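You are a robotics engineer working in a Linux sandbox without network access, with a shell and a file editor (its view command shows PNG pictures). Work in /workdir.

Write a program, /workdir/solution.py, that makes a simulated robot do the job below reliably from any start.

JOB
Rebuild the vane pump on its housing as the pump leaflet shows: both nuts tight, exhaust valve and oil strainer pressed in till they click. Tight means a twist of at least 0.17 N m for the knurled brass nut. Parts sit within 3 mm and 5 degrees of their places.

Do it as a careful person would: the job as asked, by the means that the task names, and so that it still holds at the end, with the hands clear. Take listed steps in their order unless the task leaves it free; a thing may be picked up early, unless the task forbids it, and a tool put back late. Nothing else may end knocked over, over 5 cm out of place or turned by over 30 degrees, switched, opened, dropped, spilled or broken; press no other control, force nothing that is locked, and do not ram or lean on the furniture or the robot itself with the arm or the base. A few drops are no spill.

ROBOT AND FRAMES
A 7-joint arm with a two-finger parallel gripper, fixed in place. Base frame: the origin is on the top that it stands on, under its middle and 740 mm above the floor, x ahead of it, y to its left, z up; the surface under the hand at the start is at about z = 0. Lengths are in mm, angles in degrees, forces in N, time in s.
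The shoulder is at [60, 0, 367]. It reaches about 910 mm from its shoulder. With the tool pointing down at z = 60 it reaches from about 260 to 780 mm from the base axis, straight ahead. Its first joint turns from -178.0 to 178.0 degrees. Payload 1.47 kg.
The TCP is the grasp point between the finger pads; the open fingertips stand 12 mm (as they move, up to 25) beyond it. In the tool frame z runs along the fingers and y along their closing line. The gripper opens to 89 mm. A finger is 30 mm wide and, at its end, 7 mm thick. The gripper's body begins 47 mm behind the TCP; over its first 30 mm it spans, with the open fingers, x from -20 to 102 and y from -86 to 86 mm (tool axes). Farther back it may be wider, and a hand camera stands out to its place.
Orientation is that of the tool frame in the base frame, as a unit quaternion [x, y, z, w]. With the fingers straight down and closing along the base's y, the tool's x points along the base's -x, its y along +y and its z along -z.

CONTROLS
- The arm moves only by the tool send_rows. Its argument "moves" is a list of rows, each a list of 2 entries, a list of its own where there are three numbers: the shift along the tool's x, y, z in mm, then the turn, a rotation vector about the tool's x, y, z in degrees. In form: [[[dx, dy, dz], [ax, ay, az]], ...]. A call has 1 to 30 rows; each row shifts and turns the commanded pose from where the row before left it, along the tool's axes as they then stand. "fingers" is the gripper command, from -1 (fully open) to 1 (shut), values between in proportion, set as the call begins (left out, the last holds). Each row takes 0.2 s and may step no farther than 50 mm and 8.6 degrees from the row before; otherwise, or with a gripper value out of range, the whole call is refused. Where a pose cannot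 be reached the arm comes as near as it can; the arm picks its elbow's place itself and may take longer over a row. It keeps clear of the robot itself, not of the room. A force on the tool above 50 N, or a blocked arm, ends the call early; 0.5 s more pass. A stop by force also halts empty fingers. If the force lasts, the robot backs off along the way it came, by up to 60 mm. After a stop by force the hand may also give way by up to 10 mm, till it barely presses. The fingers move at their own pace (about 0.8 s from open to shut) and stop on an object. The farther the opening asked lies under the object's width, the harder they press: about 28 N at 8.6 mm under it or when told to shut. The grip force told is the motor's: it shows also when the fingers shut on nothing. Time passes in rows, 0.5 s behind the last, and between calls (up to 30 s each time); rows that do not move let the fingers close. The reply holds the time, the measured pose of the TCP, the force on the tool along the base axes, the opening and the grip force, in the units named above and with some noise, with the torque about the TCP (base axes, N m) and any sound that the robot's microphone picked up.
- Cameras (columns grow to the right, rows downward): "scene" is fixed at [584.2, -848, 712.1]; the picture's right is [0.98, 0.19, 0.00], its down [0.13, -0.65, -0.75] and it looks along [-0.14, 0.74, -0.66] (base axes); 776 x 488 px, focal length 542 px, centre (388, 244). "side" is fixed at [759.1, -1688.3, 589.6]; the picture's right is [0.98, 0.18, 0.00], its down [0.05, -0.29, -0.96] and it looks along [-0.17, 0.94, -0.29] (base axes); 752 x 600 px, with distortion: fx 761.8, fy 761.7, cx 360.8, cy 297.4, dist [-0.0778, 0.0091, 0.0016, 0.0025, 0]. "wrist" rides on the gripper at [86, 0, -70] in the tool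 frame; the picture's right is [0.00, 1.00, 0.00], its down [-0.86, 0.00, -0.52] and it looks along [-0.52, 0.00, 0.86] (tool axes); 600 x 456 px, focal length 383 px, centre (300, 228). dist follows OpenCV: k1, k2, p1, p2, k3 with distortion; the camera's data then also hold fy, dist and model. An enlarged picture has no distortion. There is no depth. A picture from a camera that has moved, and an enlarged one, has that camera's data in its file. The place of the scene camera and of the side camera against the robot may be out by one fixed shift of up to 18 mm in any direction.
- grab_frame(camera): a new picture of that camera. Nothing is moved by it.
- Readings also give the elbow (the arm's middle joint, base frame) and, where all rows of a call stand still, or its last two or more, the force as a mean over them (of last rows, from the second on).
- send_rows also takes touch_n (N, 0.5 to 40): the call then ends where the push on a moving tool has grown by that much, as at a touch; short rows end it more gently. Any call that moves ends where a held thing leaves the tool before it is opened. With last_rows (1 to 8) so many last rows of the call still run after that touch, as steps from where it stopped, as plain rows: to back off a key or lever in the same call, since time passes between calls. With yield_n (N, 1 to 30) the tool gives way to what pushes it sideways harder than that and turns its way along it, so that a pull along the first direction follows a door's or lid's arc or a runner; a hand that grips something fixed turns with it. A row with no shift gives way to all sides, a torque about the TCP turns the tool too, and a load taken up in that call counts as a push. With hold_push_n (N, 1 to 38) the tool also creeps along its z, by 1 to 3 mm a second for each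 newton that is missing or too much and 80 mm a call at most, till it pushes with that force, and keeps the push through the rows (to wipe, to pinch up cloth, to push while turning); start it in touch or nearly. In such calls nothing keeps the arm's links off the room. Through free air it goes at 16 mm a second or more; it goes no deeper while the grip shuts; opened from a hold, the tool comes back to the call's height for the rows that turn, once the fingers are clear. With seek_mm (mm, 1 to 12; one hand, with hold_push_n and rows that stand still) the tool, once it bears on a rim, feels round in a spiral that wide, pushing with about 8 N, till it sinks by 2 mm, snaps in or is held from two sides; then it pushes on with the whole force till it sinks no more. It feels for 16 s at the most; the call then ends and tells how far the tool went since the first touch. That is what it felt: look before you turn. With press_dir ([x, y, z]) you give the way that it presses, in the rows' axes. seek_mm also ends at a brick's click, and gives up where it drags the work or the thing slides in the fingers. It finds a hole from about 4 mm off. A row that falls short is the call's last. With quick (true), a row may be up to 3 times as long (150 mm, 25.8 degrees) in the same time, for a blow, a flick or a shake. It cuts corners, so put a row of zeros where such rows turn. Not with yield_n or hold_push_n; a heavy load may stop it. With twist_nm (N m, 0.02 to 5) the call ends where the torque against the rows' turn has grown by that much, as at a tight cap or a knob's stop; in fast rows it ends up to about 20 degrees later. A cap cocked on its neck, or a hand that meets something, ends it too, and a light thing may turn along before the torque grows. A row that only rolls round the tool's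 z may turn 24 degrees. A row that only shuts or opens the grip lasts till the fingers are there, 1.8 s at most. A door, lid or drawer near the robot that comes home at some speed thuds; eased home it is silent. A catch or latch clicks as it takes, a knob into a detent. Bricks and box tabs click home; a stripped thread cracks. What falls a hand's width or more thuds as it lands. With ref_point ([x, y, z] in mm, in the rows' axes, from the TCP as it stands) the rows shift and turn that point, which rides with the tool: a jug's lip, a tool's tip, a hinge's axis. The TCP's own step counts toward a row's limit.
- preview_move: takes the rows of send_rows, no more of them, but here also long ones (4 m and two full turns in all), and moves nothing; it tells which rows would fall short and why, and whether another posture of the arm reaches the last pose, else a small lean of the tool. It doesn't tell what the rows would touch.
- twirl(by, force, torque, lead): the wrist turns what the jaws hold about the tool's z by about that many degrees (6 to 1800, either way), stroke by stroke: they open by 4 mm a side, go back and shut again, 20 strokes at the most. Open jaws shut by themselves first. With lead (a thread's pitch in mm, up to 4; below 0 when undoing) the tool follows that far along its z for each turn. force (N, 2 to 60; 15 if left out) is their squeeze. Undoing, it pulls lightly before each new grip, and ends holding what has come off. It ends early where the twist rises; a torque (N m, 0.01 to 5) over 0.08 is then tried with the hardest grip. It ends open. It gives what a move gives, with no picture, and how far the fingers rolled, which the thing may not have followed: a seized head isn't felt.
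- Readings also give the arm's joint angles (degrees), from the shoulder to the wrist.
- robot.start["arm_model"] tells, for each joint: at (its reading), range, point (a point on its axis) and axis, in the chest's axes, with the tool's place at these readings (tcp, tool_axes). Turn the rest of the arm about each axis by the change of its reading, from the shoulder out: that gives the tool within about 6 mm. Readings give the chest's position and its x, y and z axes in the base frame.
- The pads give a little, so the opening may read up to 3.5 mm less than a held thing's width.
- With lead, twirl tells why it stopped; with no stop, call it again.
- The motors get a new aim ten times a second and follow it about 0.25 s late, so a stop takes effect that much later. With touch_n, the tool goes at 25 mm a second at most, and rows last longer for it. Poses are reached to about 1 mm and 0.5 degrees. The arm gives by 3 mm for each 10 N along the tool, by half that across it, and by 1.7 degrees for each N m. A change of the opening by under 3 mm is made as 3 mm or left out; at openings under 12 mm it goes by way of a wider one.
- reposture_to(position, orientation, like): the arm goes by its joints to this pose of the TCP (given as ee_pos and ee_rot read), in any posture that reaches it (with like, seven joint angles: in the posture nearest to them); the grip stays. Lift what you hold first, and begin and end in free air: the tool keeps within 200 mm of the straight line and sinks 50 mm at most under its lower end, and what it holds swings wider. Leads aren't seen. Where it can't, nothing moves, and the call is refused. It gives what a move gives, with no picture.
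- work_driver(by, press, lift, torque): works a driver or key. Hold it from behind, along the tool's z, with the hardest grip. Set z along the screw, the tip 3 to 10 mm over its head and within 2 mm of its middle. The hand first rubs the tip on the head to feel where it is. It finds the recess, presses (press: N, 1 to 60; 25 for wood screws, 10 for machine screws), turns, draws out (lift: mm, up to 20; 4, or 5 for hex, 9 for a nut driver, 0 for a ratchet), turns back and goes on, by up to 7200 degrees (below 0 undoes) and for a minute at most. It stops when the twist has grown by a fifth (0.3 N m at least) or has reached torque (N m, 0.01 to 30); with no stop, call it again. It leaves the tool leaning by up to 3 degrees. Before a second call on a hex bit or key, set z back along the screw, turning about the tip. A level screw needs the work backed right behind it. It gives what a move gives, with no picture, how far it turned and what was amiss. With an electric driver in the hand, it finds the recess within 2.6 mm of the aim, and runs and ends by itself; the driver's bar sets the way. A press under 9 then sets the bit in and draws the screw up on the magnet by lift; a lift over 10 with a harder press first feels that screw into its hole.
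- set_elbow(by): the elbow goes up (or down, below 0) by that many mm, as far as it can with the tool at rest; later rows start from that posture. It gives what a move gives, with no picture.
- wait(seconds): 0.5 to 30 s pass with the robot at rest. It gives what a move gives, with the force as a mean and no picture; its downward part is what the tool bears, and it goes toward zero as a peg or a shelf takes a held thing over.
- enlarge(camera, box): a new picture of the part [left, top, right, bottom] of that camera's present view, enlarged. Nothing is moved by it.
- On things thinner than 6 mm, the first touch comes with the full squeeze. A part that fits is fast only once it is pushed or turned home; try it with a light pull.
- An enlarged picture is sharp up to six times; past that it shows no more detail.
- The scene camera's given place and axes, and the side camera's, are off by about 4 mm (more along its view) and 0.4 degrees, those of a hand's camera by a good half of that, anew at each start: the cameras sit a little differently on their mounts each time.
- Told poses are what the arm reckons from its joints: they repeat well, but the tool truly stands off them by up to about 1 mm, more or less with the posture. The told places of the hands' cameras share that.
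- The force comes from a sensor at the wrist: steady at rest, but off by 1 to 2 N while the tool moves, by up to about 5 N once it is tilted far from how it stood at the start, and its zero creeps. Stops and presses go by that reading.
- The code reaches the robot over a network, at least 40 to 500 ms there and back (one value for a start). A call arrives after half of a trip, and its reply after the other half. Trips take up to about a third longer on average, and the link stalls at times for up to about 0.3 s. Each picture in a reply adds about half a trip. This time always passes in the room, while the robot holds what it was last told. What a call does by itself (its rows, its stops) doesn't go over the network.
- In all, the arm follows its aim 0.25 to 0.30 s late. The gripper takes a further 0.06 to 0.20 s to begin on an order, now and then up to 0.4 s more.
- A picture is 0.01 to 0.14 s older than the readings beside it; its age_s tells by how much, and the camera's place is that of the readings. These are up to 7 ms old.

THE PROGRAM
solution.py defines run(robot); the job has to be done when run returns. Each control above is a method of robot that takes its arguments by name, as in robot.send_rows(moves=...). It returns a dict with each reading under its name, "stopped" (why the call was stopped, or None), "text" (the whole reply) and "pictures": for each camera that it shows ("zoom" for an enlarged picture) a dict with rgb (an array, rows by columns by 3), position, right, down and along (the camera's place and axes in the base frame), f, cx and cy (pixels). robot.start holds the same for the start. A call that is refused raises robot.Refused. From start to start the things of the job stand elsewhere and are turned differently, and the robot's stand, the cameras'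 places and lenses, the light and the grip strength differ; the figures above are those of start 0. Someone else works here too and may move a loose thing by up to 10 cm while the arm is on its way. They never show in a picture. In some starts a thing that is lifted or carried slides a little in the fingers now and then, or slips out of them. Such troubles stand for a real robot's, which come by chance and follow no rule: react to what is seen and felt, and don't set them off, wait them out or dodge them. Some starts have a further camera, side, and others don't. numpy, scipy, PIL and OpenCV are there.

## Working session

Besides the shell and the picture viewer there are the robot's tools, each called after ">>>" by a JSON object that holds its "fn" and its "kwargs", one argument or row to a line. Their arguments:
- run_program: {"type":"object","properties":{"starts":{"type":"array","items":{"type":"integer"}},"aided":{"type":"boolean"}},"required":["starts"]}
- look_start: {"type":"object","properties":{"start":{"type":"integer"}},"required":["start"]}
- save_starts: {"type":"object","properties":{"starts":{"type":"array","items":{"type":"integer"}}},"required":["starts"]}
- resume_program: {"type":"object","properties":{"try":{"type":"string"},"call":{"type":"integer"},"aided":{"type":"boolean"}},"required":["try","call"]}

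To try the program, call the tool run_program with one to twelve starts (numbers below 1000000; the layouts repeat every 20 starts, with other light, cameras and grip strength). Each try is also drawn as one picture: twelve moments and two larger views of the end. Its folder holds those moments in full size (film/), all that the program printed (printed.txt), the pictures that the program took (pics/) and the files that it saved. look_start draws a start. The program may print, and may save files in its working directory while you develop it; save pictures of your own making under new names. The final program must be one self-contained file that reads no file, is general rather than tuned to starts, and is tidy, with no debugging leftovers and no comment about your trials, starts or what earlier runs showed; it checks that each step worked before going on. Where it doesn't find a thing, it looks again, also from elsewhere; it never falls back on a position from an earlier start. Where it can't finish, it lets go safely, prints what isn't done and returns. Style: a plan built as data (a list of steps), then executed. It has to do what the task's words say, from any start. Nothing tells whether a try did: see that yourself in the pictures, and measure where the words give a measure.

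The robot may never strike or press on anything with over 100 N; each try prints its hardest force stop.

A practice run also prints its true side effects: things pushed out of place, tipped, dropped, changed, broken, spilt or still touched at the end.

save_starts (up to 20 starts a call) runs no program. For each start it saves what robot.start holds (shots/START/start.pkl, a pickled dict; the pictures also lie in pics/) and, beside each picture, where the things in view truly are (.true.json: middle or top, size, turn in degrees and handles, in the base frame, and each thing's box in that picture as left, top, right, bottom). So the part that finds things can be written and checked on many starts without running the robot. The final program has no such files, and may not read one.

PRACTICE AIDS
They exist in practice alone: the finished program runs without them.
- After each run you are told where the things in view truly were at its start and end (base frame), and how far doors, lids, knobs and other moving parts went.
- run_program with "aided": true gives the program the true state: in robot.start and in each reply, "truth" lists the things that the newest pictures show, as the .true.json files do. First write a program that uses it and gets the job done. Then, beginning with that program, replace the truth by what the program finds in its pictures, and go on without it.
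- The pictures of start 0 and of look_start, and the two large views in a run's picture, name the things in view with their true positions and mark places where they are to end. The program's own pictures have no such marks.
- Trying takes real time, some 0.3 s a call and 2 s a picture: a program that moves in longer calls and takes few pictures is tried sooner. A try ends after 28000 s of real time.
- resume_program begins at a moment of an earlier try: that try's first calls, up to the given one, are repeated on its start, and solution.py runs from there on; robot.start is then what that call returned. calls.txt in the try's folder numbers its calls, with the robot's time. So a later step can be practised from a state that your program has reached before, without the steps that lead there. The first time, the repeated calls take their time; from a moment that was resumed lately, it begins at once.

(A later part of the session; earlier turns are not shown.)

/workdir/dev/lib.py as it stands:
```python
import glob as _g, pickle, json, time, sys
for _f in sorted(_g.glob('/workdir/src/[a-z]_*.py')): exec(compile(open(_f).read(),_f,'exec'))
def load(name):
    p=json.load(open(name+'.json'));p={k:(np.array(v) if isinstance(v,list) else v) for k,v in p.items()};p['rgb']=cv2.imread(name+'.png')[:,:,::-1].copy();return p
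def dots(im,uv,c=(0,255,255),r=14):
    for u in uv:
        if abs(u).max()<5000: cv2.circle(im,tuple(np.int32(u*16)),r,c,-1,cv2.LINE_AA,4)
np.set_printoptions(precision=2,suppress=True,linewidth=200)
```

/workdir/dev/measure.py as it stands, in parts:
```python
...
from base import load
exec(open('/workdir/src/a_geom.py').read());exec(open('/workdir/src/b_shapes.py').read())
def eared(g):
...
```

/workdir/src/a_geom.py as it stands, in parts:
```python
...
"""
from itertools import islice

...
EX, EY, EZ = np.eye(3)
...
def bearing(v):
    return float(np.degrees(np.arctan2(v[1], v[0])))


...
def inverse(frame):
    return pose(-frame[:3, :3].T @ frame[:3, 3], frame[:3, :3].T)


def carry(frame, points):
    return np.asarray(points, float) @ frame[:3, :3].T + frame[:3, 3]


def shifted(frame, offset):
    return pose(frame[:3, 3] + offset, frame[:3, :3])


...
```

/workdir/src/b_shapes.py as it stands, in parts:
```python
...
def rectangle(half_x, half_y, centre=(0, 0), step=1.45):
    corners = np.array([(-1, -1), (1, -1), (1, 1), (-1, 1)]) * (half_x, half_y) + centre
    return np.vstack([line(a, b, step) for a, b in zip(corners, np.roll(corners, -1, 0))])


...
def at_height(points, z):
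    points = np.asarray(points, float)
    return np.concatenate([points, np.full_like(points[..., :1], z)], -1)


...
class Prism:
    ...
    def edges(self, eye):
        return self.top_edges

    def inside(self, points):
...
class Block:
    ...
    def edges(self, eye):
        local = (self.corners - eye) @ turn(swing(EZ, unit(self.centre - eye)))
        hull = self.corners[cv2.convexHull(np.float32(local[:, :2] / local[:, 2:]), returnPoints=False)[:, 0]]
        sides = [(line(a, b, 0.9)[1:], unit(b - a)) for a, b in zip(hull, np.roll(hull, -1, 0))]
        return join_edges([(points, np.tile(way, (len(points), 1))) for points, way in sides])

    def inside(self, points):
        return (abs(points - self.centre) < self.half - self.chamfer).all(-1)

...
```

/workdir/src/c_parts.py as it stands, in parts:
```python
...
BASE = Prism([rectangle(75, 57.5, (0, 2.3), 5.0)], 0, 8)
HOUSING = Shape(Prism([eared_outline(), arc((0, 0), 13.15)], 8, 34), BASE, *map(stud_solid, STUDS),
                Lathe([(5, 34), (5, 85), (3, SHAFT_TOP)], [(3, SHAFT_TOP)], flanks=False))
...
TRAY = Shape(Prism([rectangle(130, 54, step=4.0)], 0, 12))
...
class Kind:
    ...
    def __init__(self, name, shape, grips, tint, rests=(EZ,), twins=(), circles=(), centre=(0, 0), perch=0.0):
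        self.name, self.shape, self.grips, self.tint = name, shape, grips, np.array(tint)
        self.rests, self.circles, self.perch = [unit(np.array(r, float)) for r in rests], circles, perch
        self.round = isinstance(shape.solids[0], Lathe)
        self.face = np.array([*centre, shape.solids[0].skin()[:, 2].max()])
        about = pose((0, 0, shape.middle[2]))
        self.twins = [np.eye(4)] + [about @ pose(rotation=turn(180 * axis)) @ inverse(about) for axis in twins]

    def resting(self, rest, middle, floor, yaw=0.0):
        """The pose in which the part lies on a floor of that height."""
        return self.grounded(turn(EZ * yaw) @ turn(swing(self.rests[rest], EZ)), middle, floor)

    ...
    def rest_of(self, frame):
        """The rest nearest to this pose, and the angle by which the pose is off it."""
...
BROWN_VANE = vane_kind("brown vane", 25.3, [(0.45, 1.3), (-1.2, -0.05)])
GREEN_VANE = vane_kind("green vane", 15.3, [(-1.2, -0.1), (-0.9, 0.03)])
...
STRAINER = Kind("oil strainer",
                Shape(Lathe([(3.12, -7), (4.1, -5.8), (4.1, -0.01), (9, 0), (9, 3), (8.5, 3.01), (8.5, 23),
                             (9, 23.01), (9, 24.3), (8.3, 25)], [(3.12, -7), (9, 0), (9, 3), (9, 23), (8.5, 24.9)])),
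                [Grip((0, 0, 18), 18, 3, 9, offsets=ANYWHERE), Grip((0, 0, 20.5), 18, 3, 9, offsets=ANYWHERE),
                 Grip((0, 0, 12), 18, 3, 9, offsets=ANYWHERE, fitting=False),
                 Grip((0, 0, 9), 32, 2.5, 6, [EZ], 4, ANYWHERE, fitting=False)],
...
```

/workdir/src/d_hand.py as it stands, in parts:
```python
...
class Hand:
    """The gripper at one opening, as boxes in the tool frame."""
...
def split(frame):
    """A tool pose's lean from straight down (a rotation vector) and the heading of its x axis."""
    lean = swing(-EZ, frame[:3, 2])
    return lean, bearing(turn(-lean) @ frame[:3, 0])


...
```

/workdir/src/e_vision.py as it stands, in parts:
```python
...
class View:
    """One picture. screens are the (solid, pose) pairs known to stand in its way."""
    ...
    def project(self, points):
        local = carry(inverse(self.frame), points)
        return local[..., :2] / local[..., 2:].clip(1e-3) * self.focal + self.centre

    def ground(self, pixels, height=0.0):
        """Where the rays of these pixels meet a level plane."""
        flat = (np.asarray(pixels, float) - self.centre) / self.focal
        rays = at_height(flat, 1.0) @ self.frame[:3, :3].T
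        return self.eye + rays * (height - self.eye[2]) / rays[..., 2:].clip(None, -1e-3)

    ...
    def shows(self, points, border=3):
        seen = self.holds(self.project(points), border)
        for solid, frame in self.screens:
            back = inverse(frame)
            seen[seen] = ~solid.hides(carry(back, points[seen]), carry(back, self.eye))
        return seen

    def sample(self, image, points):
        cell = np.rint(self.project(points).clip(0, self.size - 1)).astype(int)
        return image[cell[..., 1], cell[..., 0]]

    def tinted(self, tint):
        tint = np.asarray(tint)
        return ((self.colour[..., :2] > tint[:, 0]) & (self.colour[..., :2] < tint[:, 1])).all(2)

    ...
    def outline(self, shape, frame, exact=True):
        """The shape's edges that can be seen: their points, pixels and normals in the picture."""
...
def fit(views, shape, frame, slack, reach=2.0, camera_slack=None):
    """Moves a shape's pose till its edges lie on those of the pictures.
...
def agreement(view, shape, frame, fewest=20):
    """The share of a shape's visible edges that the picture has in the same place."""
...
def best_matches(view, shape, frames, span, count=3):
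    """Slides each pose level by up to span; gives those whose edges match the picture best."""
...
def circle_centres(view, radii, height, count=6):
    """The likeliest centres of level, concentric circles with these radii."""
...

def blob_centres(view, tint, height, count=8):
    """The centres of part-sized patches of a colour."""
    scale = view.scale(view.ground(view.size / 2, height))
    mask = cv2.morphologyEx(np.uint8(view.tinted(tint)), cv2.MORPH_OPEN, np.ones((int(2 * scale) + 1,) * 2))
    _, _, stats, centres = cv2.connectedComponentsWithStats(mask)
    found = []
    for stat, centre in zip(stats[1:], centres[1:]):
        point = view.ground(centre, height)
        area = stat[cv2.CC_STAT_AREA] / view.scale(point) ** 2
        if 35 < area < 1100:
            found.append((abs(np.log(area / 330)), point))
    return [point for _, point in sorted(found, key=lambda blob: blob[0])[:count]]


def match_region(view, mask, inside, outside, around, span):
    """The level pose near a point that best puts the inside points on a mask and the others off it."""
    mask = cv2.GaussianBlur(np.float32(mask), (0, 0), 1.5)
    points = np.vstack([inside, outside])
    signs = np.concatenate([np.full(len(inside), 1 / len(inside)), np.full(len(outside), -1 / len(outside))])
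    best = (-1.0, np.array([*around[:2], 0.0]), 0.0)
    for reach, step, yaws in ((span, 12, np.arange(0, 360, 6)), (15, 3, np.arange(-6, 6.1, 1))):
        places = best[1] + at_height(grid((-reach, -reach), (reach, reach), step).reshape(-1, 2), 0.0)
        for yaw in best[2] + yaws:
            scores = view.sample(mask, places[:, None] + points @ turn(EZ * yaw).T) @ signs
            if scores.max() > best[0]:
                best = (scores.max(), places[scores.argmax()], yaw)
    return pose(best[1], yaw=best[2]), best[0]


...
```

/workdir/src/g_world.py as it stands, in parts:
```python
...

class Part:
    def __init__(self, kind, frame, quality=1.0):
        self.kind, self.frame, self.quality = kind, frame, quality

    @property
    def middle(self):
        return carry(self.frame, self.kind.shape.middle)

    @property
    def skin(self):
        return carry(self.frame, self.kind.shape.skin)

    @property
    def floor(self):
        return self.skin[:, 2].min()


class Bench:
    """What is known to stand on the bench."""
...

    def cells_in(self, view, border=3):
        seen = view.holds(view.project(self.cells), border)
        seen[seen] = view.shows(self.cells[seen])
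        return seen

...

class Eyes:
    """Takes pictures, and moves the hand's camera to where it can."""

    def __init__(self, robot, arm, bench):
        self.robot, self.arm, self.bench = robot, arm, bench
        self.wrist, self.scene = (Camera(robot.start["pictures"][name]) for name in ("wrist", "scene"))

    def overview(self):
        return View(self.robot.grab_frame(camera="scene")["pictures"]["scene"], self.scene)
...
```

View /workdir/v/m.png

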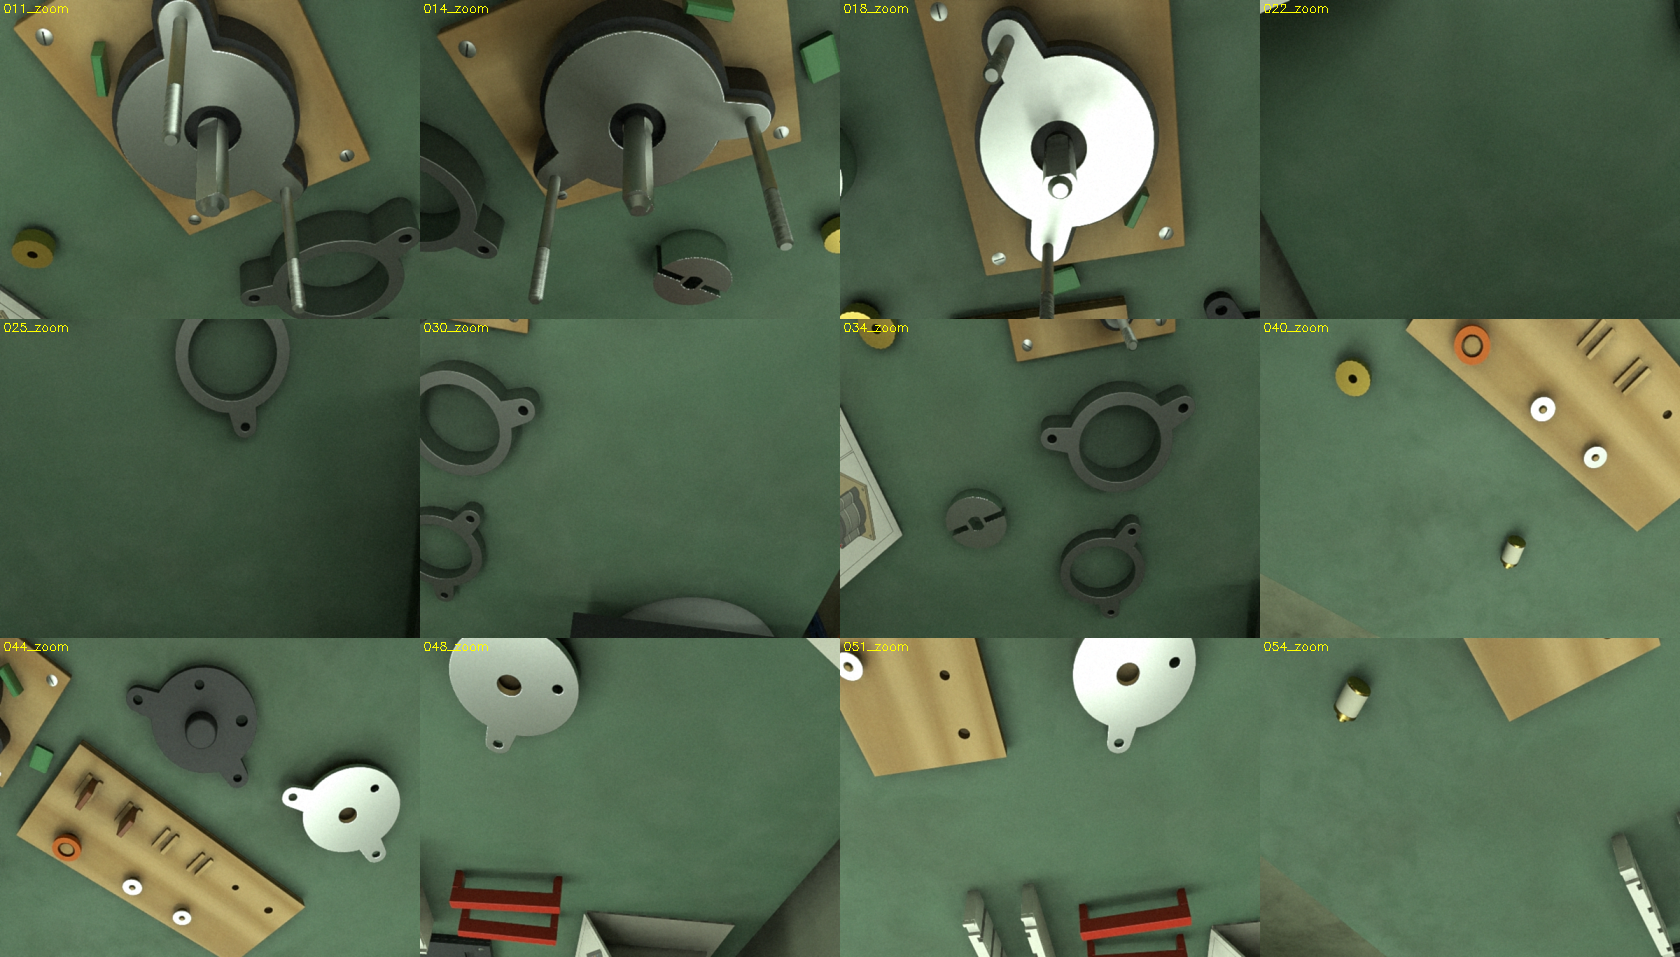

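```bash
cd /workdir && python3 -c "
import json
t=json.load(open('shots/17/pics/000_scene.true.json'))
print(json.dumps(t)[:4500])
"; ls shots/17 shots/17/pics
```

```text
{"time_s": 0.0, "things": [{"name": "orange shaft seal", "centre": [188.0, -555.0, 23.0], "size": [25.0, 25.0, 6.0], "yaw": -90.0, "tilt": 0, "foot_top_z": [20.0, 26.0], "box": [376, 305, 392, 320]}, {"name": "tall slotted rotor", "centre": [115.0, -402.0, 13.0], "size": [54.0, 54.0, 26.0], "yaw": 39.0, "tilt": 0, "foot_top_z": [0.0, 26.0], "box": [274, 266, 308, 301]}, {"name": "tall stator ring", "centre": [243.0, -266.0, 13.0], "size": [118.0, 81.0, 26.0], "yaw": 4.0, "tilt": 0, "foot_top_z": [0.0, 26.0], "box": [286, 191, 340, 235]}, {"name": "tall brown vane", "centre": [246.0, -540.0, 25.0], "size": [20.0, 5.0, 25.0], "yaw": 0.0, "tilt": 0, "foot_top_z": [12.0, 37.0], "box": [400, 280, 411, 296]}, {"name": "tall brown vane", "centre": [246.0, -580.0, 25.0], "size": [20.0, 5.0, 25.0], "yaw": 0.0, "tilt": 0, "foot_top_z": [12.0, 37.0], "box": [416, 295, 428, 311]}, {"name": "short slotted rotor", "centre": [375.0, -210.0, 8.0], "size": [54.0, 54.0, 16.0], "yaw": 14.0, "tilt": 0, "foot_top_z": [0.0, 16.0], "box": [333, 160, 360, 182]}, {"name": "short stator ring", "centre": [270.0, -134.0, 8.0], "size": [118.0, 81.0, 16.0], "yaw": -107.0, "tilt": 0, "foot_top_z": [0.0, 16.0], "box": [262, 157, 304, 196]}, {"name": "short green vane", "centre": [284.0, -453.0, 16.0], "size": [20.0, 5.0, 15.0], "yaw": 60.0, "tilt": 0, "foot_top_z": [8.0, 23.0], "box": [387, 246, 391, 259]}, {"name": "short green vane", "centre": [237.0, -498.0, 3.0], "size": [20.0, 5.0, 15.0], "yaw": 10.0, "tilt": 90, "foot_top_z": [0.0, 5.0], "box": [378, 279, 392, 291]}, {"name": "flat middle plate", "centre": [373.0, -723.0, 15.0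], "size": [118.0, 81.0, 6.0], "yaw": -85.0, "tilt": 0, "foot_top_z": [12.0, 18.0], "box": [505, 300, 571, 352]}, {"name": "black end cover", "centre": [347.0, -581.0, 11.0], "size": [118.0, 81.0, 22.0], "yaw": -89.0, "tilt": 0, "foot_top_z": [0.0, 22.0], "box": [433, 263, 491, 310]}, {"name": "small steel washer", "centre": [187.0, -625.0, 21.0], "size": [18.0, 18.0, 2.0], "yaw": -90.0, "tilt": 0, "foot_top_z": [20.0, 22.0], "box": [407, 336, 419, 346]}, {"name": "small steel washer", "centre": [187.0, -685.0, 21.0], "size": [18.0, 18.0, 2.0], "yaw": -90.0, "tilt": 0, "foot_top_z": [20.0, 22.0], "box": [434, 361, 447, 373]}, {"name": "knurled brass nut", "centre": [112.0, -504.0, 8.0], "size": [25.0, 25.0, 15.0], "yaw": -101.0, "tilt": 0, "foot_top_z": [0.0, 15.0], "box": [317, 314, 334, 331]}, {"name": "knurled brass nut", "centre": [400.0, -375.0, 8.0], "size": [25.0, 25.0, 15.0], "yaw": -115.0, "tilt": 0, "foot_top_z": [0.0, 15.0], "box": [403, 199, 416, 212]}, {"name": "red exhaust valve", "centre": [392.0, -472.0, 9.0], "size": [20.0, 20.0, 24.0], "yaw": -103.0, "tilt": 106, "foot_top_z": [-4.0, 21.0], "box": [435, 228, 447, 241]}]}
shots/17:
pics
start.pkl

shots/17/pics:
000_scene.json
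000_scene.png
000_scene.true.json
000_side.json
000_side.png
000_side.true.json
000_wrist.json
000_wrist.png
000_wrist.true.json
```

```bash
cd /workdir && cat >> dev/lib.py <<'EOF'
KINDS={k.name:k for k in list(globals().values()) if isinstance(k,Kind)}
class _Cam: pass
def run_views(d):
    """-> list of (meta, View) of a dev run"""
    vs=pickle.load(open(d+'/views.pkl','rb'));fs=sorted(_g.glob(d+'/pics/*_zoom.png'),key=lambda f:int(f.split('/')[-1].split('_')[0]));out=[]
    for m,f in zip(vs,fs): m['file']=f;out.append(m)
    return out
def view_of(m,error=None):
    c=_Cam();c.error=(m['error'] if error is None else error).copy();c.bench=m['bench']
    return View(load(m['file'][:-4]),c,[(Hand(m['opening']),m['tool'])])
def bench_of(m):
    b=Bench(np.array([60.,0,367]));b.pump,b.tray,b.leaflet=m['pump'],m['tray'],m['leaflet']
    b.loose=[Part(KINDS[n],f) for n,f in m['loose']];b.fitted=[Part(KINDS[n],f) for n,f in m['fitted']];return b
def note(*a): print(*[round(float(x),2) if isinstance(x,(float,np.floating)) else x for x in a])
def draw(v,items,k=1):
    im=cv2.resize(v.rgb[:,:,::-1],None,fx=k,fy=k,interpolation=cv2.INTER_CUBIC)
    for sh,f in items: dots(im,(v.outline(sh,f)[1]+.5)*k-.5,(255,0,255),10)
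    return im
EOF
cat > dev/t_spot0.py <<'EOF'
exec(open('/workdir/dev/lib.py').read())
ms=run_views('runs/007_start17')
for m in ms[5:]:
    v=view_of(m);print(m['file'],v.grain)
    for k in KINDS.values():
        t=time.time()
        if k.circles: c=circle_centres(v,k.circles,k.face[2]+k.perch)
        else: c=blob_centres(v,k.tint,8)
        if len(c): print('  ',k.name,np.round(c).astype(int)[:,:2].tolist(),round(time.time()-t,2))
EOF
python3 dev/t_spot0.py
```

```text
runs/007_start17/pics/022_zoom.png 0.12378071248531342
   oil strainer [[592, -181]] 0.01
runs/007_start17/pics/025_zoom.png 0.12767153978347778
   tall rotor [[271, -135]] 0.1
   short rotor [[271, -131]] 0.1
   tall ring [[270, -140]] 0.08
   short ring [[271, -135]] 0.11
   green vane [[119, 112], [120, 149]] 0.02
   middle plate [[270, -137]] 0.09
   end cover [[270, -133]] 0.09
   washer [[267, -85]] 0.13
   knurled nut [[267, -82]] 0.14
runs/007_start17/pics/030_zoom.png 0.11840632557868958
   shaft seal [[235, -187], [198, -289]] 0.13
   tall rotor [[238, -269], [264, -140]] 0.05
   short rotor [[241, -267], [267, -132]] 0.05
   tall ring [[243, -267], [263, -152]] 0.05
   short ring [[244, -263], [266, -146]] 0.06
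   middle plate [[244, -264], [266, -147]] 0.05
   end cover [[246, -261], [268, -140]] 0.05
   washer [[195, -286], [237, -182], [266, -88]] 0.12
   knurled nut [[239, -178], [195, -283], [268, -81]] 0.14
   oil strainer [[215, -339], [-130, -121], [47, -58]] 0.01
runs/007_start17/pics/034_zoom.png 0.13293597102165222
   shaft seal [[396, -378], [291, -279], [358, -230]] 0.13
   tall rotor [[243, -273], [372, -217], [270, -152]] 0.05
   short rotor [[243, -269], [375, -211], [270, -143], [288, -312]] 0.05
   tall ring [[242, -267], [268, -154], [479, -240]] 0.05
   short ring [[269, -146], [242, -263], [482, -234]] 0.05
   middle plate [[269, -148], [243, -264], [482, -236]] 0.05
   end cover [[270, -140], [246, -266], [486, -230]] 0.05
   washer [[294, -280], [239, -183], [193, -286], [267, -88], [398, -377], [299, -350]] 0.12
   knurled nut [[400, -376], [238, -177], [295, -277], [192, -284], [300, -349], [267, -81]] 0.12
runs/007_start17/pics/040_zoom.png 0.11083820462226868
   shaft seal [[188, -556], [116, -505], [189, -682], [190, -623], [77, -699], [91, -690]] 0.14
   tall rotor [[246, -643]] 0.05
   short rotor [[248, -643]] 0.05
   brown vane [[185, -559]] 0.01
   washer [[187, -687], [188, -627], [190, -555], [245, -702], [115, -505], [72, -702]] 0.17
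   knurled nut [[112, -505], [186, -558], [186, -628], [186, -690], [246, -706], [70, -709]] 0.19
   oil strainer [[65, -711], [184, -560]] 0.01
runs/007_start17/pics/044_zoom.png 0.12847459316253662
   shaft seal [[187, -556], [348, -579], [190, -682], [192, -624], [370, -721], [251, -499]] 0.17
   tall rotor [[198, -540], [383, -706], [253, -595], [257, -542], [257, -635], [253, -556]] 0.07
   short rotor [[190, -542], [381, -712], [248, -597], [251, -639], [191, -568], [249, -543]] 0.07
   tall ring [[374, -720], [354, -578], [244, -582], [247, -548], [249, -617], [324, -563]] 0.07
   short ring [[372, -726], [350, -580], [240, -551], [243, -619], [239, -586], [203, -735]] 0.07
   brown vane [[177, -559], [238, -545], [238, -586]] 0.01
   green vane [[239, -500], [278, -453]] 0.01
   middle plate [[372, -725], [350, -580], [241, -551], [244, -619], [239, -583], [204, -734]] 0.06
   end cover [[370, -732], [347, -583], [236, -553], [235, -580], [240, -621], [198, -552]] 0.06
   washer [[187, -627], [186, -687], [351, -675], [360, -774], [334, -532], [188, -557]] 0.17
   knurled nut [[179, -559], [182, -690], [349, -679], [182, -629], [400, -724], [346, -581]] 0.18
   oil strainer [[175, -560]] 0.01
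runs/007_start17/pics/048_zoom.png 0.11278268694877625
   shaft seal [[370, -718], [306, -1086], [458, -1060]] 0.16
   tall rotor [[391, -1024], [392, -1074], [326, -1071], [391, -973], [331, -978], [599, -1028]] 0.06
   short rotor [[392, -1043], [392, -1011], [323, -1090], [391, -991], [387, -720], [327, -996]] 0.06
   tall ring [[374, -717], [378, -1008], [346, -1041], [378, -1055], [377, -974], [585, -1041]] 0.06
   short ring [[372, -726], [379, -1026], [342, -1060], [333, -1028], [378, -1074], [593, -1059]] 0.06
   middle plate [[372, -724], [378, -1023], [343, -1056], [378, -1071], [591, -1055], [334, -1025]] 0.06
   end cover [[372, -733], [330, -1043], [379, -1041], [339, -1076], [378, -1085], [599, -1074]] 0.07
   washer [[360, -772], [400, -719], [370, -722], [304, -1096], [410, -1012], [304, -1020]] 0.17
   knurled nut [[400, -724], [358, -779], [371, -723], [324, -1053], [316, -1052], [413, -954]] 0.2
   oil strainer [[564, -670], [298, -1147]] 0.01
runs/007_start17/pics/051_zoom.png 0.11177247762680054
   shaft seal [[369, -721], [188, -970], [250, -970], [190, -682], [358, -767]] 0.16
   tall rotor [[329, -970], [358, -721], [250, -742], [329, -986], [389, -966], [386, -724]] 0.06
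   short rotor [[328, -983], [247, -749], [387, -730], [327, -999], [357, -726], [391, -979]] 0.06
   tall ring [[372, -719]] 0.07
   short ring [[373, -726]] 0.08
   brown vane [[391, -1077], [308, -1056]] 0.01
   middle plate [[373, -725]] 0.08
   end cover [[374, -731]] 0.08
   washer [[359, -773], [187, -686], [399, -720], [248, -702], [247, -974], [183, -974]] 0.16
   knurled nut [[401, -724], [251, -979], [185, -1007], [184, -689], [246, -706], [185, -979]] 0.18
   exhaust valve [[394, -1078]] 0.01
runs/007_start17/pics/054_zoom.png 0.10648046433925629
   shaft seal [[192, -967], [78, -701], [193, -987], [90, -696]] 0.22
   washer [[195, -971], [89, -696], [194, -988], [72, -704], [195, -993], [194, -1062]] 0.2
   knurled nut [[189, -982], [72, -709], [187, -975], [196, -1004], [78, -702]] 0.21
   oil strainer [[67, -708]] 0.01
```

```bash
cd /workdir && ls runs/006_start1 && head -c 5000 runs/006_start1/printed.txt | cut -c1-200 | head -40; echo; grep -v preview runs/007_start17/rcalls.txt | grep -v enlarge | cut -c1-230 | head -30
```

```text
calls.txt
film
film.png
log.txt
pics
printed.txt
solution.py
STOP stopped in row 30: the force on the tool changed by as much as was asked; the commanded pose now lies on the row's line, as far along as the tool got
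STOP stopped in row 23: the force on the tool changed by as much as was asked; the commanded pose now lies on the row's line, as far along as the tool got
STOP stopped in row 16: the force on the tool changed by as much as was asked; the commanded pose now lies on the row's line, as far along as the tool got
STOP stopped in row 13: the force on the tool changed by as much as was asked; the commanded pose now lies on the row's line, as far along as the tool got
STOP stopped in row 10: the force on the tool changed by as much as was asked; the commanded pose now lies on the row's line, as far along as the tool got
STOP stopped in row 7: the force on the tool changed by as much as was asked; the commanded pose now lies on the row's line, as far along as the tool got
STOP stopped in row 8: the force on the tool changed by as much as was asked; the commanded pose now lies on the row's line, as far along as the tool got
STOP stopped in row 9: the force on the tool changed by as much as was asked; the commanded pose now lies on the row's line, as far along as the tool got
STOP stopped in row 15: the force on the tool changed by as much as was asked; the commanded pose now lies on the row's line, as far along as the tool got
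STOP stopped in row 14: the force on the tool changed by as much as was asked; the commanded pose now lies on the row's line, as far along as the tool got
STOP stopped in row 16: the force on the tool changed by as much as was asked; the commanded pose now lies on the row's line, as far along as the tool got
STOP stopped in row 21: the force on the tool changed by as much as was asked; the commanded pose now lies on the row's line, as far along as the tool got
STOP stopped in row 20: the force on the tool changed by as much as was asked; the commanded pose now lies on the row's line, as far along as the tool got
STOP stopped in row 20: the force on the tool changed by as much as was asked; the commanded pose now lies on the row's line, as far along as the tool got

2 send_rows {'rows': 13, 'sum': [-255.4, -169.8, 23.1, -3.1, -9.0, -39.8]} [199.7, -454.3, 319.3] [0.1, 0.3, 0.0] [-0.04, 0.02, 0.0] 89.0 0.0 [-94.0, 4.7, 18.0, 112.5, 7.1, 67.0, 60.8] 
5 send_rows {'rows': 10, 'sum': [-60.0, 16.8, 140.8, 3.7, 8.0, 60.2]} [267.1, -415.1, 184.2] [0.4, 0.3, 0.2] [-0.05, 0.06, 0.0] 89.0 0.0 [-83.7, 12.5, 20.5, 127.9, -7.2, 41.4, 141.9] 
8 send_rows {'rows': 14, 'sum': [46.2, -20.6, -46.4, -10.3, -13.6, -80.3]} [220.3, -457.6, 223.2] [0.0, -0.2, -0.1] [0.04, 0.0, 0.01] 89.0 0.0 [-105.5, 23.0, 32.5, 108.2, 2.0, 65.4, 45.3] 
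11 send_rows {'rows': 17, 'sum': [-9.9, -55.0, 43.8, -26.4, 0.0, -96.6]} [272.5, -417.5, 182.5] [-0.1, 0.2, 0.4] [-0.03, -0.03, 0.01] 89.0 0.0 [-95.4, 28.6, 42.2, 110.7, -31.9, 68.3, -16.6] 
14 send_rows {'rows': 16, 'sum': [-23.2, -17.5, -43.4, -12.0, 11.2, -100.2]} [248.3, -412.3, 231.4] [0.2, 0.3, 0.1] [-0.03, 0.02, 0.01] 89.0 0.0 [-141.5, 22.9, 79.5, 126.7, -27.8, 53.2, -125.2] 
17 send_rows {'rows': 25, 'sum': [86.8, -140.4, -81.2, 2.8, -0.6, 180.2]} [451.2, -145.1, 340.3] [0.4, 0.4, 0.2] [-0.05, 0.05, 0.01] 89.0 0.1 [-151.5, 14.2, 130.6, 124.4, -2.2, 66.3, 80.9] 
20 send_rows {'rows': 7, 'sum': [29.0, 167.5, -4.5, -0.0, -0.0, 0.0]} [281.1, -145.0, 341.1] [0.2, 0.3, -0.1] [-0.04, 0.02, 0.0] 89.0 0.0 [-158.3, 60.5, 135.2, 146.0, -29.2, 85.0, 97.6] 
22 set_elbow {'by': 150} [281.3, -144.9, 341.0] [0.4, 0.3, 0.0] [-0.03, 0.05, 0.01] 89.0 0.1 [-175.3, 49.1, 145.2, 147.3, -17.2, 78.3, 84.2] out of reach, approached as far as the arm can: row 1
24 send_rows {'rows': 17, 'sum': [193.4, 153.9, -26.6, -2.9, -0.1, -19.7]} [119.8, -344.2, 340.5] [0.1, 0.7, -0.1] [-0.09, 0.01, 0.01] 89.0 0.1 [-162.3, 73.1, 119.0, 123.9, -51.6, 109.0, 52.0] 
26 set_elbow {'by': 150} [120.3, -344.1, 340.4] [0.3, 0.3, 0.1] [-0.03, 0.03, 0.01] 89.0 0.1 [-175.3, 52.6, 117.0, 126.6, -39.6, 93.0, 39.0] out of reach, approached as far as the arm can: row 1
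28 send_rows {'rows': 7, 'sum': [4.5, -157.2, -1.5, 3.1, 0.0, 19.6]} [280.3, -345.3, 341.5] [0.1, 0.2, -0.1] [-0.03, 0.0, 0.0] 89.0 0.1 [-150.4, 39.7, 106.6, 118.6, -30.2, 81.5, 68.8] 
30 set_elbow {'by': 150} [280.4, -345.1, 340.5] [0.4, 0.4, 0.0] [-0.06, 0.04, 0.02] 89.0 0.1 [-173.8, 14.3, 118.2, 120.4, -6.4, 73.2, 48.2] out of reach, approached as far as the arm can: row 1
32 send_rows {'rows': 27, 'sum': [20.2, 156.2, -2.8, -11.1, 0.3, -139.9]} [187.9, -556.4, 342.5] [-0.4, 0.1, 0.0] [0.0, -0.07, 0.01] 89.0 0.0 [-132.0, 55.7, 92.6, 90.8, -64.6, 93.0, -80.2] 
34 set_elbow {'by': 150} [188.3, -556.4, 342.7] [0.1, -0.2, 0.0] [0.03, 0.0, 0.0] 89.0 0.0 [-107.2, 19.7, 39.2, 94.8, -22.4, 67.7, -101.9] out of reach, approached as far as the arm can: row 1
36 send_rows {'rows': 9, 'sum': [151.6, 129.0, -22.5, 0.3, 0.0, -0.0]} [388.3, -556.2, 341.6] [0.0, 0.7, -0.5] [-0.09, 0.0, 0.01] 89.0 0.0 [-77.0, 39.9, 35.0, 64.5, -30.9, 82.4, -84.3] 
39 send_rows {'rows': 12, 'sum': [-12.0, 52.9, 70.2, -17.9, -16.6, -58.0]} [430.3, -610.1, 282.2] [-0.5, 0.2, -0.1] [-0.05, -0.05, 0.01] 89.0 0.1 [-85.8, 40.2, 39.5, 85.4, -53.2, 44.0, -125.3] 
42 send_rows {'rows': 6, 'sum': [-57.7, -102.2, -12.3, 8.1, 9.8, 18.3]} [329.2, -660.3, 317.4] [-0.1, 0.1, 0.0] [0.0, -0.02, 0.0] 89.0 0.0 [-88.3, 44.4, 38.9, 67.7, -42.3, 64.4, -126.5] 
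45 send_rows {'rows': 6, 'sum': [-60.0, -130.2, 20.9, 6.6, -0.0, 18.9]} [185.8, -680.9, 316.9] [-0.2, 0.1, 0.0] [0.0, -0.03, 0.01] 89.0 0.1 [-98.7, 39.8, 35.2, 73.0, -40.3, 64.3, -117.3] 
```

```bash
cd /workdir && python3 - <<'EOF'
import re
s=open('src/e_vision.py').read()
a=s.index('def blob_centres');b=s.index('def match_region')
s=s[:a]+'''def blob_centres(view, tint, radius, count=6):
    """The centres of patches of a colour, of about the size of a part with that radius."""
    scale = view.scale(view.ground(view.size / 2))
    mask = cv2.morphologyEx(np.uint8(view.tinted(tint)), cv2.MORPH_OPEN, np.ones((int(scale) * 2 + 1,) * 2))
    _, _, stats, centres = cv2.connectedComponentsWithStats(mask)
    found = []
    for stat, centre in zip(stats[1:], centres[1:]):
        point = view.ground(centre, radius / 2)
        area = stat[cv2.CC_STAT_AREA] / (radius * view.scale(point)) ** 2
        if 0.15 < area < 6:
            found.append((abs(np.log(area / 1.7)), point))
    return [point for _, point in sorted(found, key=lambda blob: blob[0])[:count]]


def colour_share(view, kind, frame):
    """How much of a part, if it lay in this pose, has its colour in the picture."""
    shape = kind.shape
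    points = carry(frame, shape.middle + 0.86 * (shape.skin[::3] - shape.middle))
    points = points[view.shows(points) & (points[:, 2] >= np.percentile(points[:, 2], 70) - 3)]
    colours = view.sample(view.colour, points)[:, :2]
    return ((colours > kind.tint[:, 0]) & (colours < kind.tint[:, 1])).all(1).sum() / max(len(points), 1)


'''+s[b:]
open('src/e_vision.py','w').write(s)
s=open('src/g_world.py').read()
s=s.replace('''    def cells_in(self, view, border=3):''','''    def floor_at(self, points):
        """Height of the bench, the tray, the housing's base or the pump under each point."""
        floors = np.zeros(np.shape(points)[:-1])
        slabs = [(BASE, self.pump), (TRAY.solids[0], self.tray), (HOUSING.solids[0], self.pump)]
        slabs += [(part.kind.shape.solids[0], part.frame) for part in self.fitted if part.kind.flat]
        for slab, frame in slabs:
            local = carry(inverse(frame), points)
            over = slab.inside(at_height(local[..., :2], slab.high - 1))
            floors = np.maximum(floors, over * (slab.high + frame[2, 3]))
        return floors

    def cells_in(self, view, border=3):''')
s=s.replace('''class Eyes:''','''def settle(views, kind, frame, reach=2.0):
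    """Fits a part that lies still near a pose; its quality tells how well the pictures bear it out."""
    shape, view = kind.shape, views[0]
    doubt = 0.0
    if kind.flat:
        free = fit(views, shape, frame, (5, 5, 8, 0, 0, 4), reach)
        top = carry(free, kind.face)
        rise = free[2, 3] - frame[2, 3]
        frame, doubt = shifted(free, view.ground(view.project(top), top[2] - rise) - top), (rise / 12) ** 2
    frame = fit(views, shape, frame, (3, 3, 0.2, 0, 0, 6), reach)
    quality = np.mean([agreement(view, shape, frame, len(shape.edges(EZ * 300)[0]) * 0.6 * kind.flat + 20)
                       * min(1.0, 0.4 + 1.5 * colour_share(view, kind, frame)) for view in views])
    return Part(kind, frame, quality - doubt)


def spot(view, kind, bench, anyhow=False):
    """Parts of a kind that a view may show; with anyhow, also those that have fallen and lie oddly."""
    marks = []
    if kind.circles:
        centres = circle_centres(view, kind.circles, kind.face[2] + kind.perch * (1 - anyhow / 2))
        marks += [(centre, kind.face, [0]) for centre in centres]
    if anyhow or not kind.circles:
        rests = range(bool(kind.circles), len(kind.rests))
        marks += [(centre, kind.shape.middle, rests) for centre in blob_centres(view, kind.tint, kind.shape.radius)]
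    for centre, mark, rests in marks:
        floors = set(bench.floor_at(centre + at_height(rectangle(8, 8, step=20), 0.0)).round())
        if kind.perch:
            floors = {kind.perch} | (floors if anyhow else set())
        for floor, rest in product(floors, rests):
            frames = [kind.resting(rest, centre, floor, yaw) for yaw in kind.yaws(rest)]
            frames = [shifted(frame, view.ground(view.project(centre), carry(frame, mark)[2]) - carry(frame, mark))
                      for frame in frames]
            if mark is kind.face and colour_share(view, kind, frames[0]) < 0.2:
                continue
            for frame in best_matches(view, kind.shape, frames, 2 if mark is kind.face else 7, 2 - kind.flat):
                yield settle([view], kind, frame)


def sift(view, parts):
    """The believable ones of these parts; of those that overlap in the view, the best."""
    kept = []
    for part in sorted(parts, key=lambda part: -part.quality - 0.2 * part.kind.flat):
        taken = [view.project(np.vstack([other.skin, other.middle])) for other in kept]
        gaps = [np.linalg.norm(pixels - view.project(part.middle), axis=1).min() for pixels in taken]
        if part.quality > BELIEVABLE and min(gaps, default=np.inf) > 5 * view.scale(part.middle):
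            kept.append(part)
    return kept


class Eyes:''')
s=s.replace('''class Part:''','''BELIEVABLE = 0.55


class Part:''')
open('src/g_world.py','w').write(s)
s=open('src/a_geom.py').read().replace('import islice','import islice, product');open('src/a_geom.py','w').write(s)
s=open('src/c_parts.py').read()
s=s.replace('''        self.round = isinstance(shape.solids[0], Lathe)
''','''        self.round, self.flat = isinstance(shape.solids[0], Lathe), isinstance(shape.solids[0], Prism)
''')
s=s.replace('''    def resting(self''','''    def yaws(self, rest):
        """Turns about the vertical that cover all the ways it can look in a rest."""
        if self.round and abs(self.rests[rest][2]) > 0.99:
            return [0]
        return range(0, 180 if len(self.twins) == 4 else 360, 4 if self.flat else 12)

    def resting(self''')
open('src/c_parts.py','w').write(s)
EOF
cat > dev/t_spot.py <<'EOF'
exec(open('/workdir/dev/lib.py').read())
ms=run_views(sys.argv[1]);sel=eval(sys.argv[2]);ims=[]
for i in sel:
    m=ms[i];v=view_of(m);b=bench_of(m);t=time.time()
    c=[p for k in KINDS.values() for p in spot(v,k,b,len(sys.argv)>3)];k=sift(v,c)
    print(i,m['file'][-12:],len(c),round(time.time()-t,1),'rejected',[(p.kind.name,round(p.quality,2)) for p in sorted(c,key=lambda p:-p.quality) if p not in k][:5])
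    for p in k: print('    ',p.kind.name,p.middle.round(1),round(bearing(p.frame[:3,0])),p.kind.rest_of(p.frame)[0],round(p.quality,2))
    ims.append(draw(v,[(p.kind.shape,p.frame) for p in k]))
while len(ims)%3: ims.append(ims[0]*0)
cv2.imwrite('v/m.png',np.vstack([np.hstack(ims[i:i+3]) for i in range(0,len(ims),3)]))
EOF
python3 dev/t_spot.py runs/007_start17 'range(5,14)' 2>&1 | sed 's/np.float64//g'
```

```text
5 022_zoom.png 4 1.0 rejected [('oil strainer', (0.9)), ('oil strainer', (0.46)), ('oil strainer', (0.33))]
     oil strainer [ 591.5 -188.5    9. ] -168 1 0.91
6 025_zoom.png 25 2.1 rejected [('green vane', (0.78)), ('green vane', (0.74)), ('green vane', (0.71)), ('green vane', (0.7)), ('green vane', (0.7))]
     short ring [ 270.1 -135.7    8. ] -107 0 0.96
     green vane [113.2 107.2   2.5] 88 1 0.9
     green vane [113.2 182.    2.5] 86 1 0.71
     green vane [113.6 161.4   2.5] 84 1 0.68
7 030_zoom.png 35 2.9 rejected [('washer', (0.8)), ('oil strainer', (0.61)), ('oil strainer', (0.59)), ('oil strainer', (0.59)), ('oil strainer', (0.48))]
     tall ring [ 242.9 -267.    13. ] 4 0 0.99
     washer [265.6 -87.9  21. ] 0 0 0.8
     washer [ 237.4 -182.2   21. ] 0 0 0.79
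     oil strainer [ 209.  -347.8   17. ] -1 1 0.63
8 034_zoom.png 33 3.2 rejected [('washer', (0.8)), ('washer', (0.7)), ('oil strainer', (0.45)), ('end cover', (0.38)), ('short ring', (0.35))]
     short rotor [ 375.  -210.9    7.9] 14 0 0.97
     tall ring [ 242.6 -267.    13. ] 4 0 0.94
     knurled nut [ 400.3 -376.     7.5] 0 0 0.99
     washer [267.4 -88.2  21. ] 0 0 0.78
     washer [ 239.1 -182.4   21. ] 0 0 0.74
9 040_zoom.png 27 2.6 rejected [('brown vane', (0.57)), ('brown vane', (0.56)), ('brown vane', (0.54)), ('knurled nut', (0.48)), ('oil strainer', (0.47))]
     washer [ 187.5 -626.4   21. ] 0 0 1.0
     knurled nut [ 111.7 -505.2    7.5] 0 0 1.0
     washer [ 187.2 -686.6   21. ] 0 0 0.97
     shaft seal [ 187.8 -556.3   22.8] 0 0 0.92
     oil strainer [  67.4 -707.7    9. ] -157 1 0.73
10 044_zoom.png 60 4.3 rejected [('green vane', (0.88)), ('washer', (0.8)), ('washer', (0.8)), ('brown vane', (0.8)), ('washer', (0.77))]
     middle plate [ 372.2 -725.    15.1] -85 0 0.98
     end cover [ 347.  -582.8   11.1] -89 0 0.9
     washer [ 186.7 -626.7   21. ] 0 0 1.0
     washer [ 186.4 -686.9   21. ] 0 0 0.98
     shaft seal [ 187.  -556.5   22.8] 0 0 0.94
     brown vane [ 244.5 -582.2   24.6] -1 0 0.94
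     green vane [ 283.7 -454.    15.6] 61 0 0.93
     brown vane [ 245.5 -541.8   24.6] -1 0 0.93
     green vane [ 236.3 -498.9    2.5] 10 1 0.73
11 048_zoom.png 41 4.7 rejected [('washer', (0.73)), ('oil strainer', (0.65)), ('washer', (0.5)), ('washer', (0.41)), ('short ring', (0.4))]
     middle plate [ 372.7 -724.3   15.1] -85 0 0.94
     oil strainer [ 561.6 -663.3    9. ] 153 1 0.69
12 051_zoom.png 37 2.7 rejected [('washer', (0.81)), ('washer', (0.51)), ('short ring', (0.51)), ('washer', (0.5)), ('oil strainer', (0.47))]
     middle plate [ 372.7 -724.5   15. ] -85 0 1.0
     brown vane [  378.8 -1095.8     2.5] 91 1 0.87
     washer [ 187.1 -686.4   21. ] 0 0 0.82
13 054_zoom.png 10 1.4 rejected [('oil strainer', (0.48)), ('washer', (0.44)), ('washer', (0.42)), ('oil strainer', (0.34)), ('washer', (0.33))]
     oil strainer [  67.6 -706.9    9. ] -156 1 0.86
     washer [ 194.5 -987.5   21. ] 0 0 0.57
```

```bash
cd /workdir && cat > /tmp/t.py <<'EOF'
exec(open('/workdir/dev/lib.py').read())
ms=run_views('runs/007_start17');ims=[]
for i,k in ((5,STRAINER),(6,GREEN_VANE),(7,STRAINER),(9,STRAINER),(10,GREEN_VANE),(11,STRAINER),(12,BROWN_VANE),(13,STRAINER)):
    m=ms[i];v=view_of(m);b=bench_of(m)
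    for p in sift(v,list(spot(v,k,b)))[:2]:
        im=draw(v,[(k.shape,p.frame)],3);im=cv2.copyMakeBorder(im,200,200,200,200,0);u=np.int32(v.project(p.middle)*3)+200
        ims.append(im[u[1]-150:u[1]+150,u[0]-150:u[0]+150]);print(i,k.name,p.quality,colour_share(v,k,p.frame))
while len(ims)%5: ims.append(ims[0]*0)
cv2.imwrite('v/m.png',np.vstack([np.hstack(ims[i:i+5]) for i in range(0,len(ims),5)]))
EOF
python3 /tmp/t.py
```

```text
5 oil strainer 0.9090909361839294 1.0
6 green vane 0.9041875600814819 0.8333333333333334
6 green vane 0.7145233154296875 0.5
7 oil strainer 0.6315789222717285 1.0
9 oil strainer 0.7302631735801697 0.9285714285714286
10 green vane 0.931034505367279 0.6
10 green vane 0.7307692170143127 1.0
11 oil strainer 0.6904761791229248 1.0
12 brown vane 0.8689029216766357 1.0
13 oil strainer 0.8627451062202454 0.9142857142857143
```

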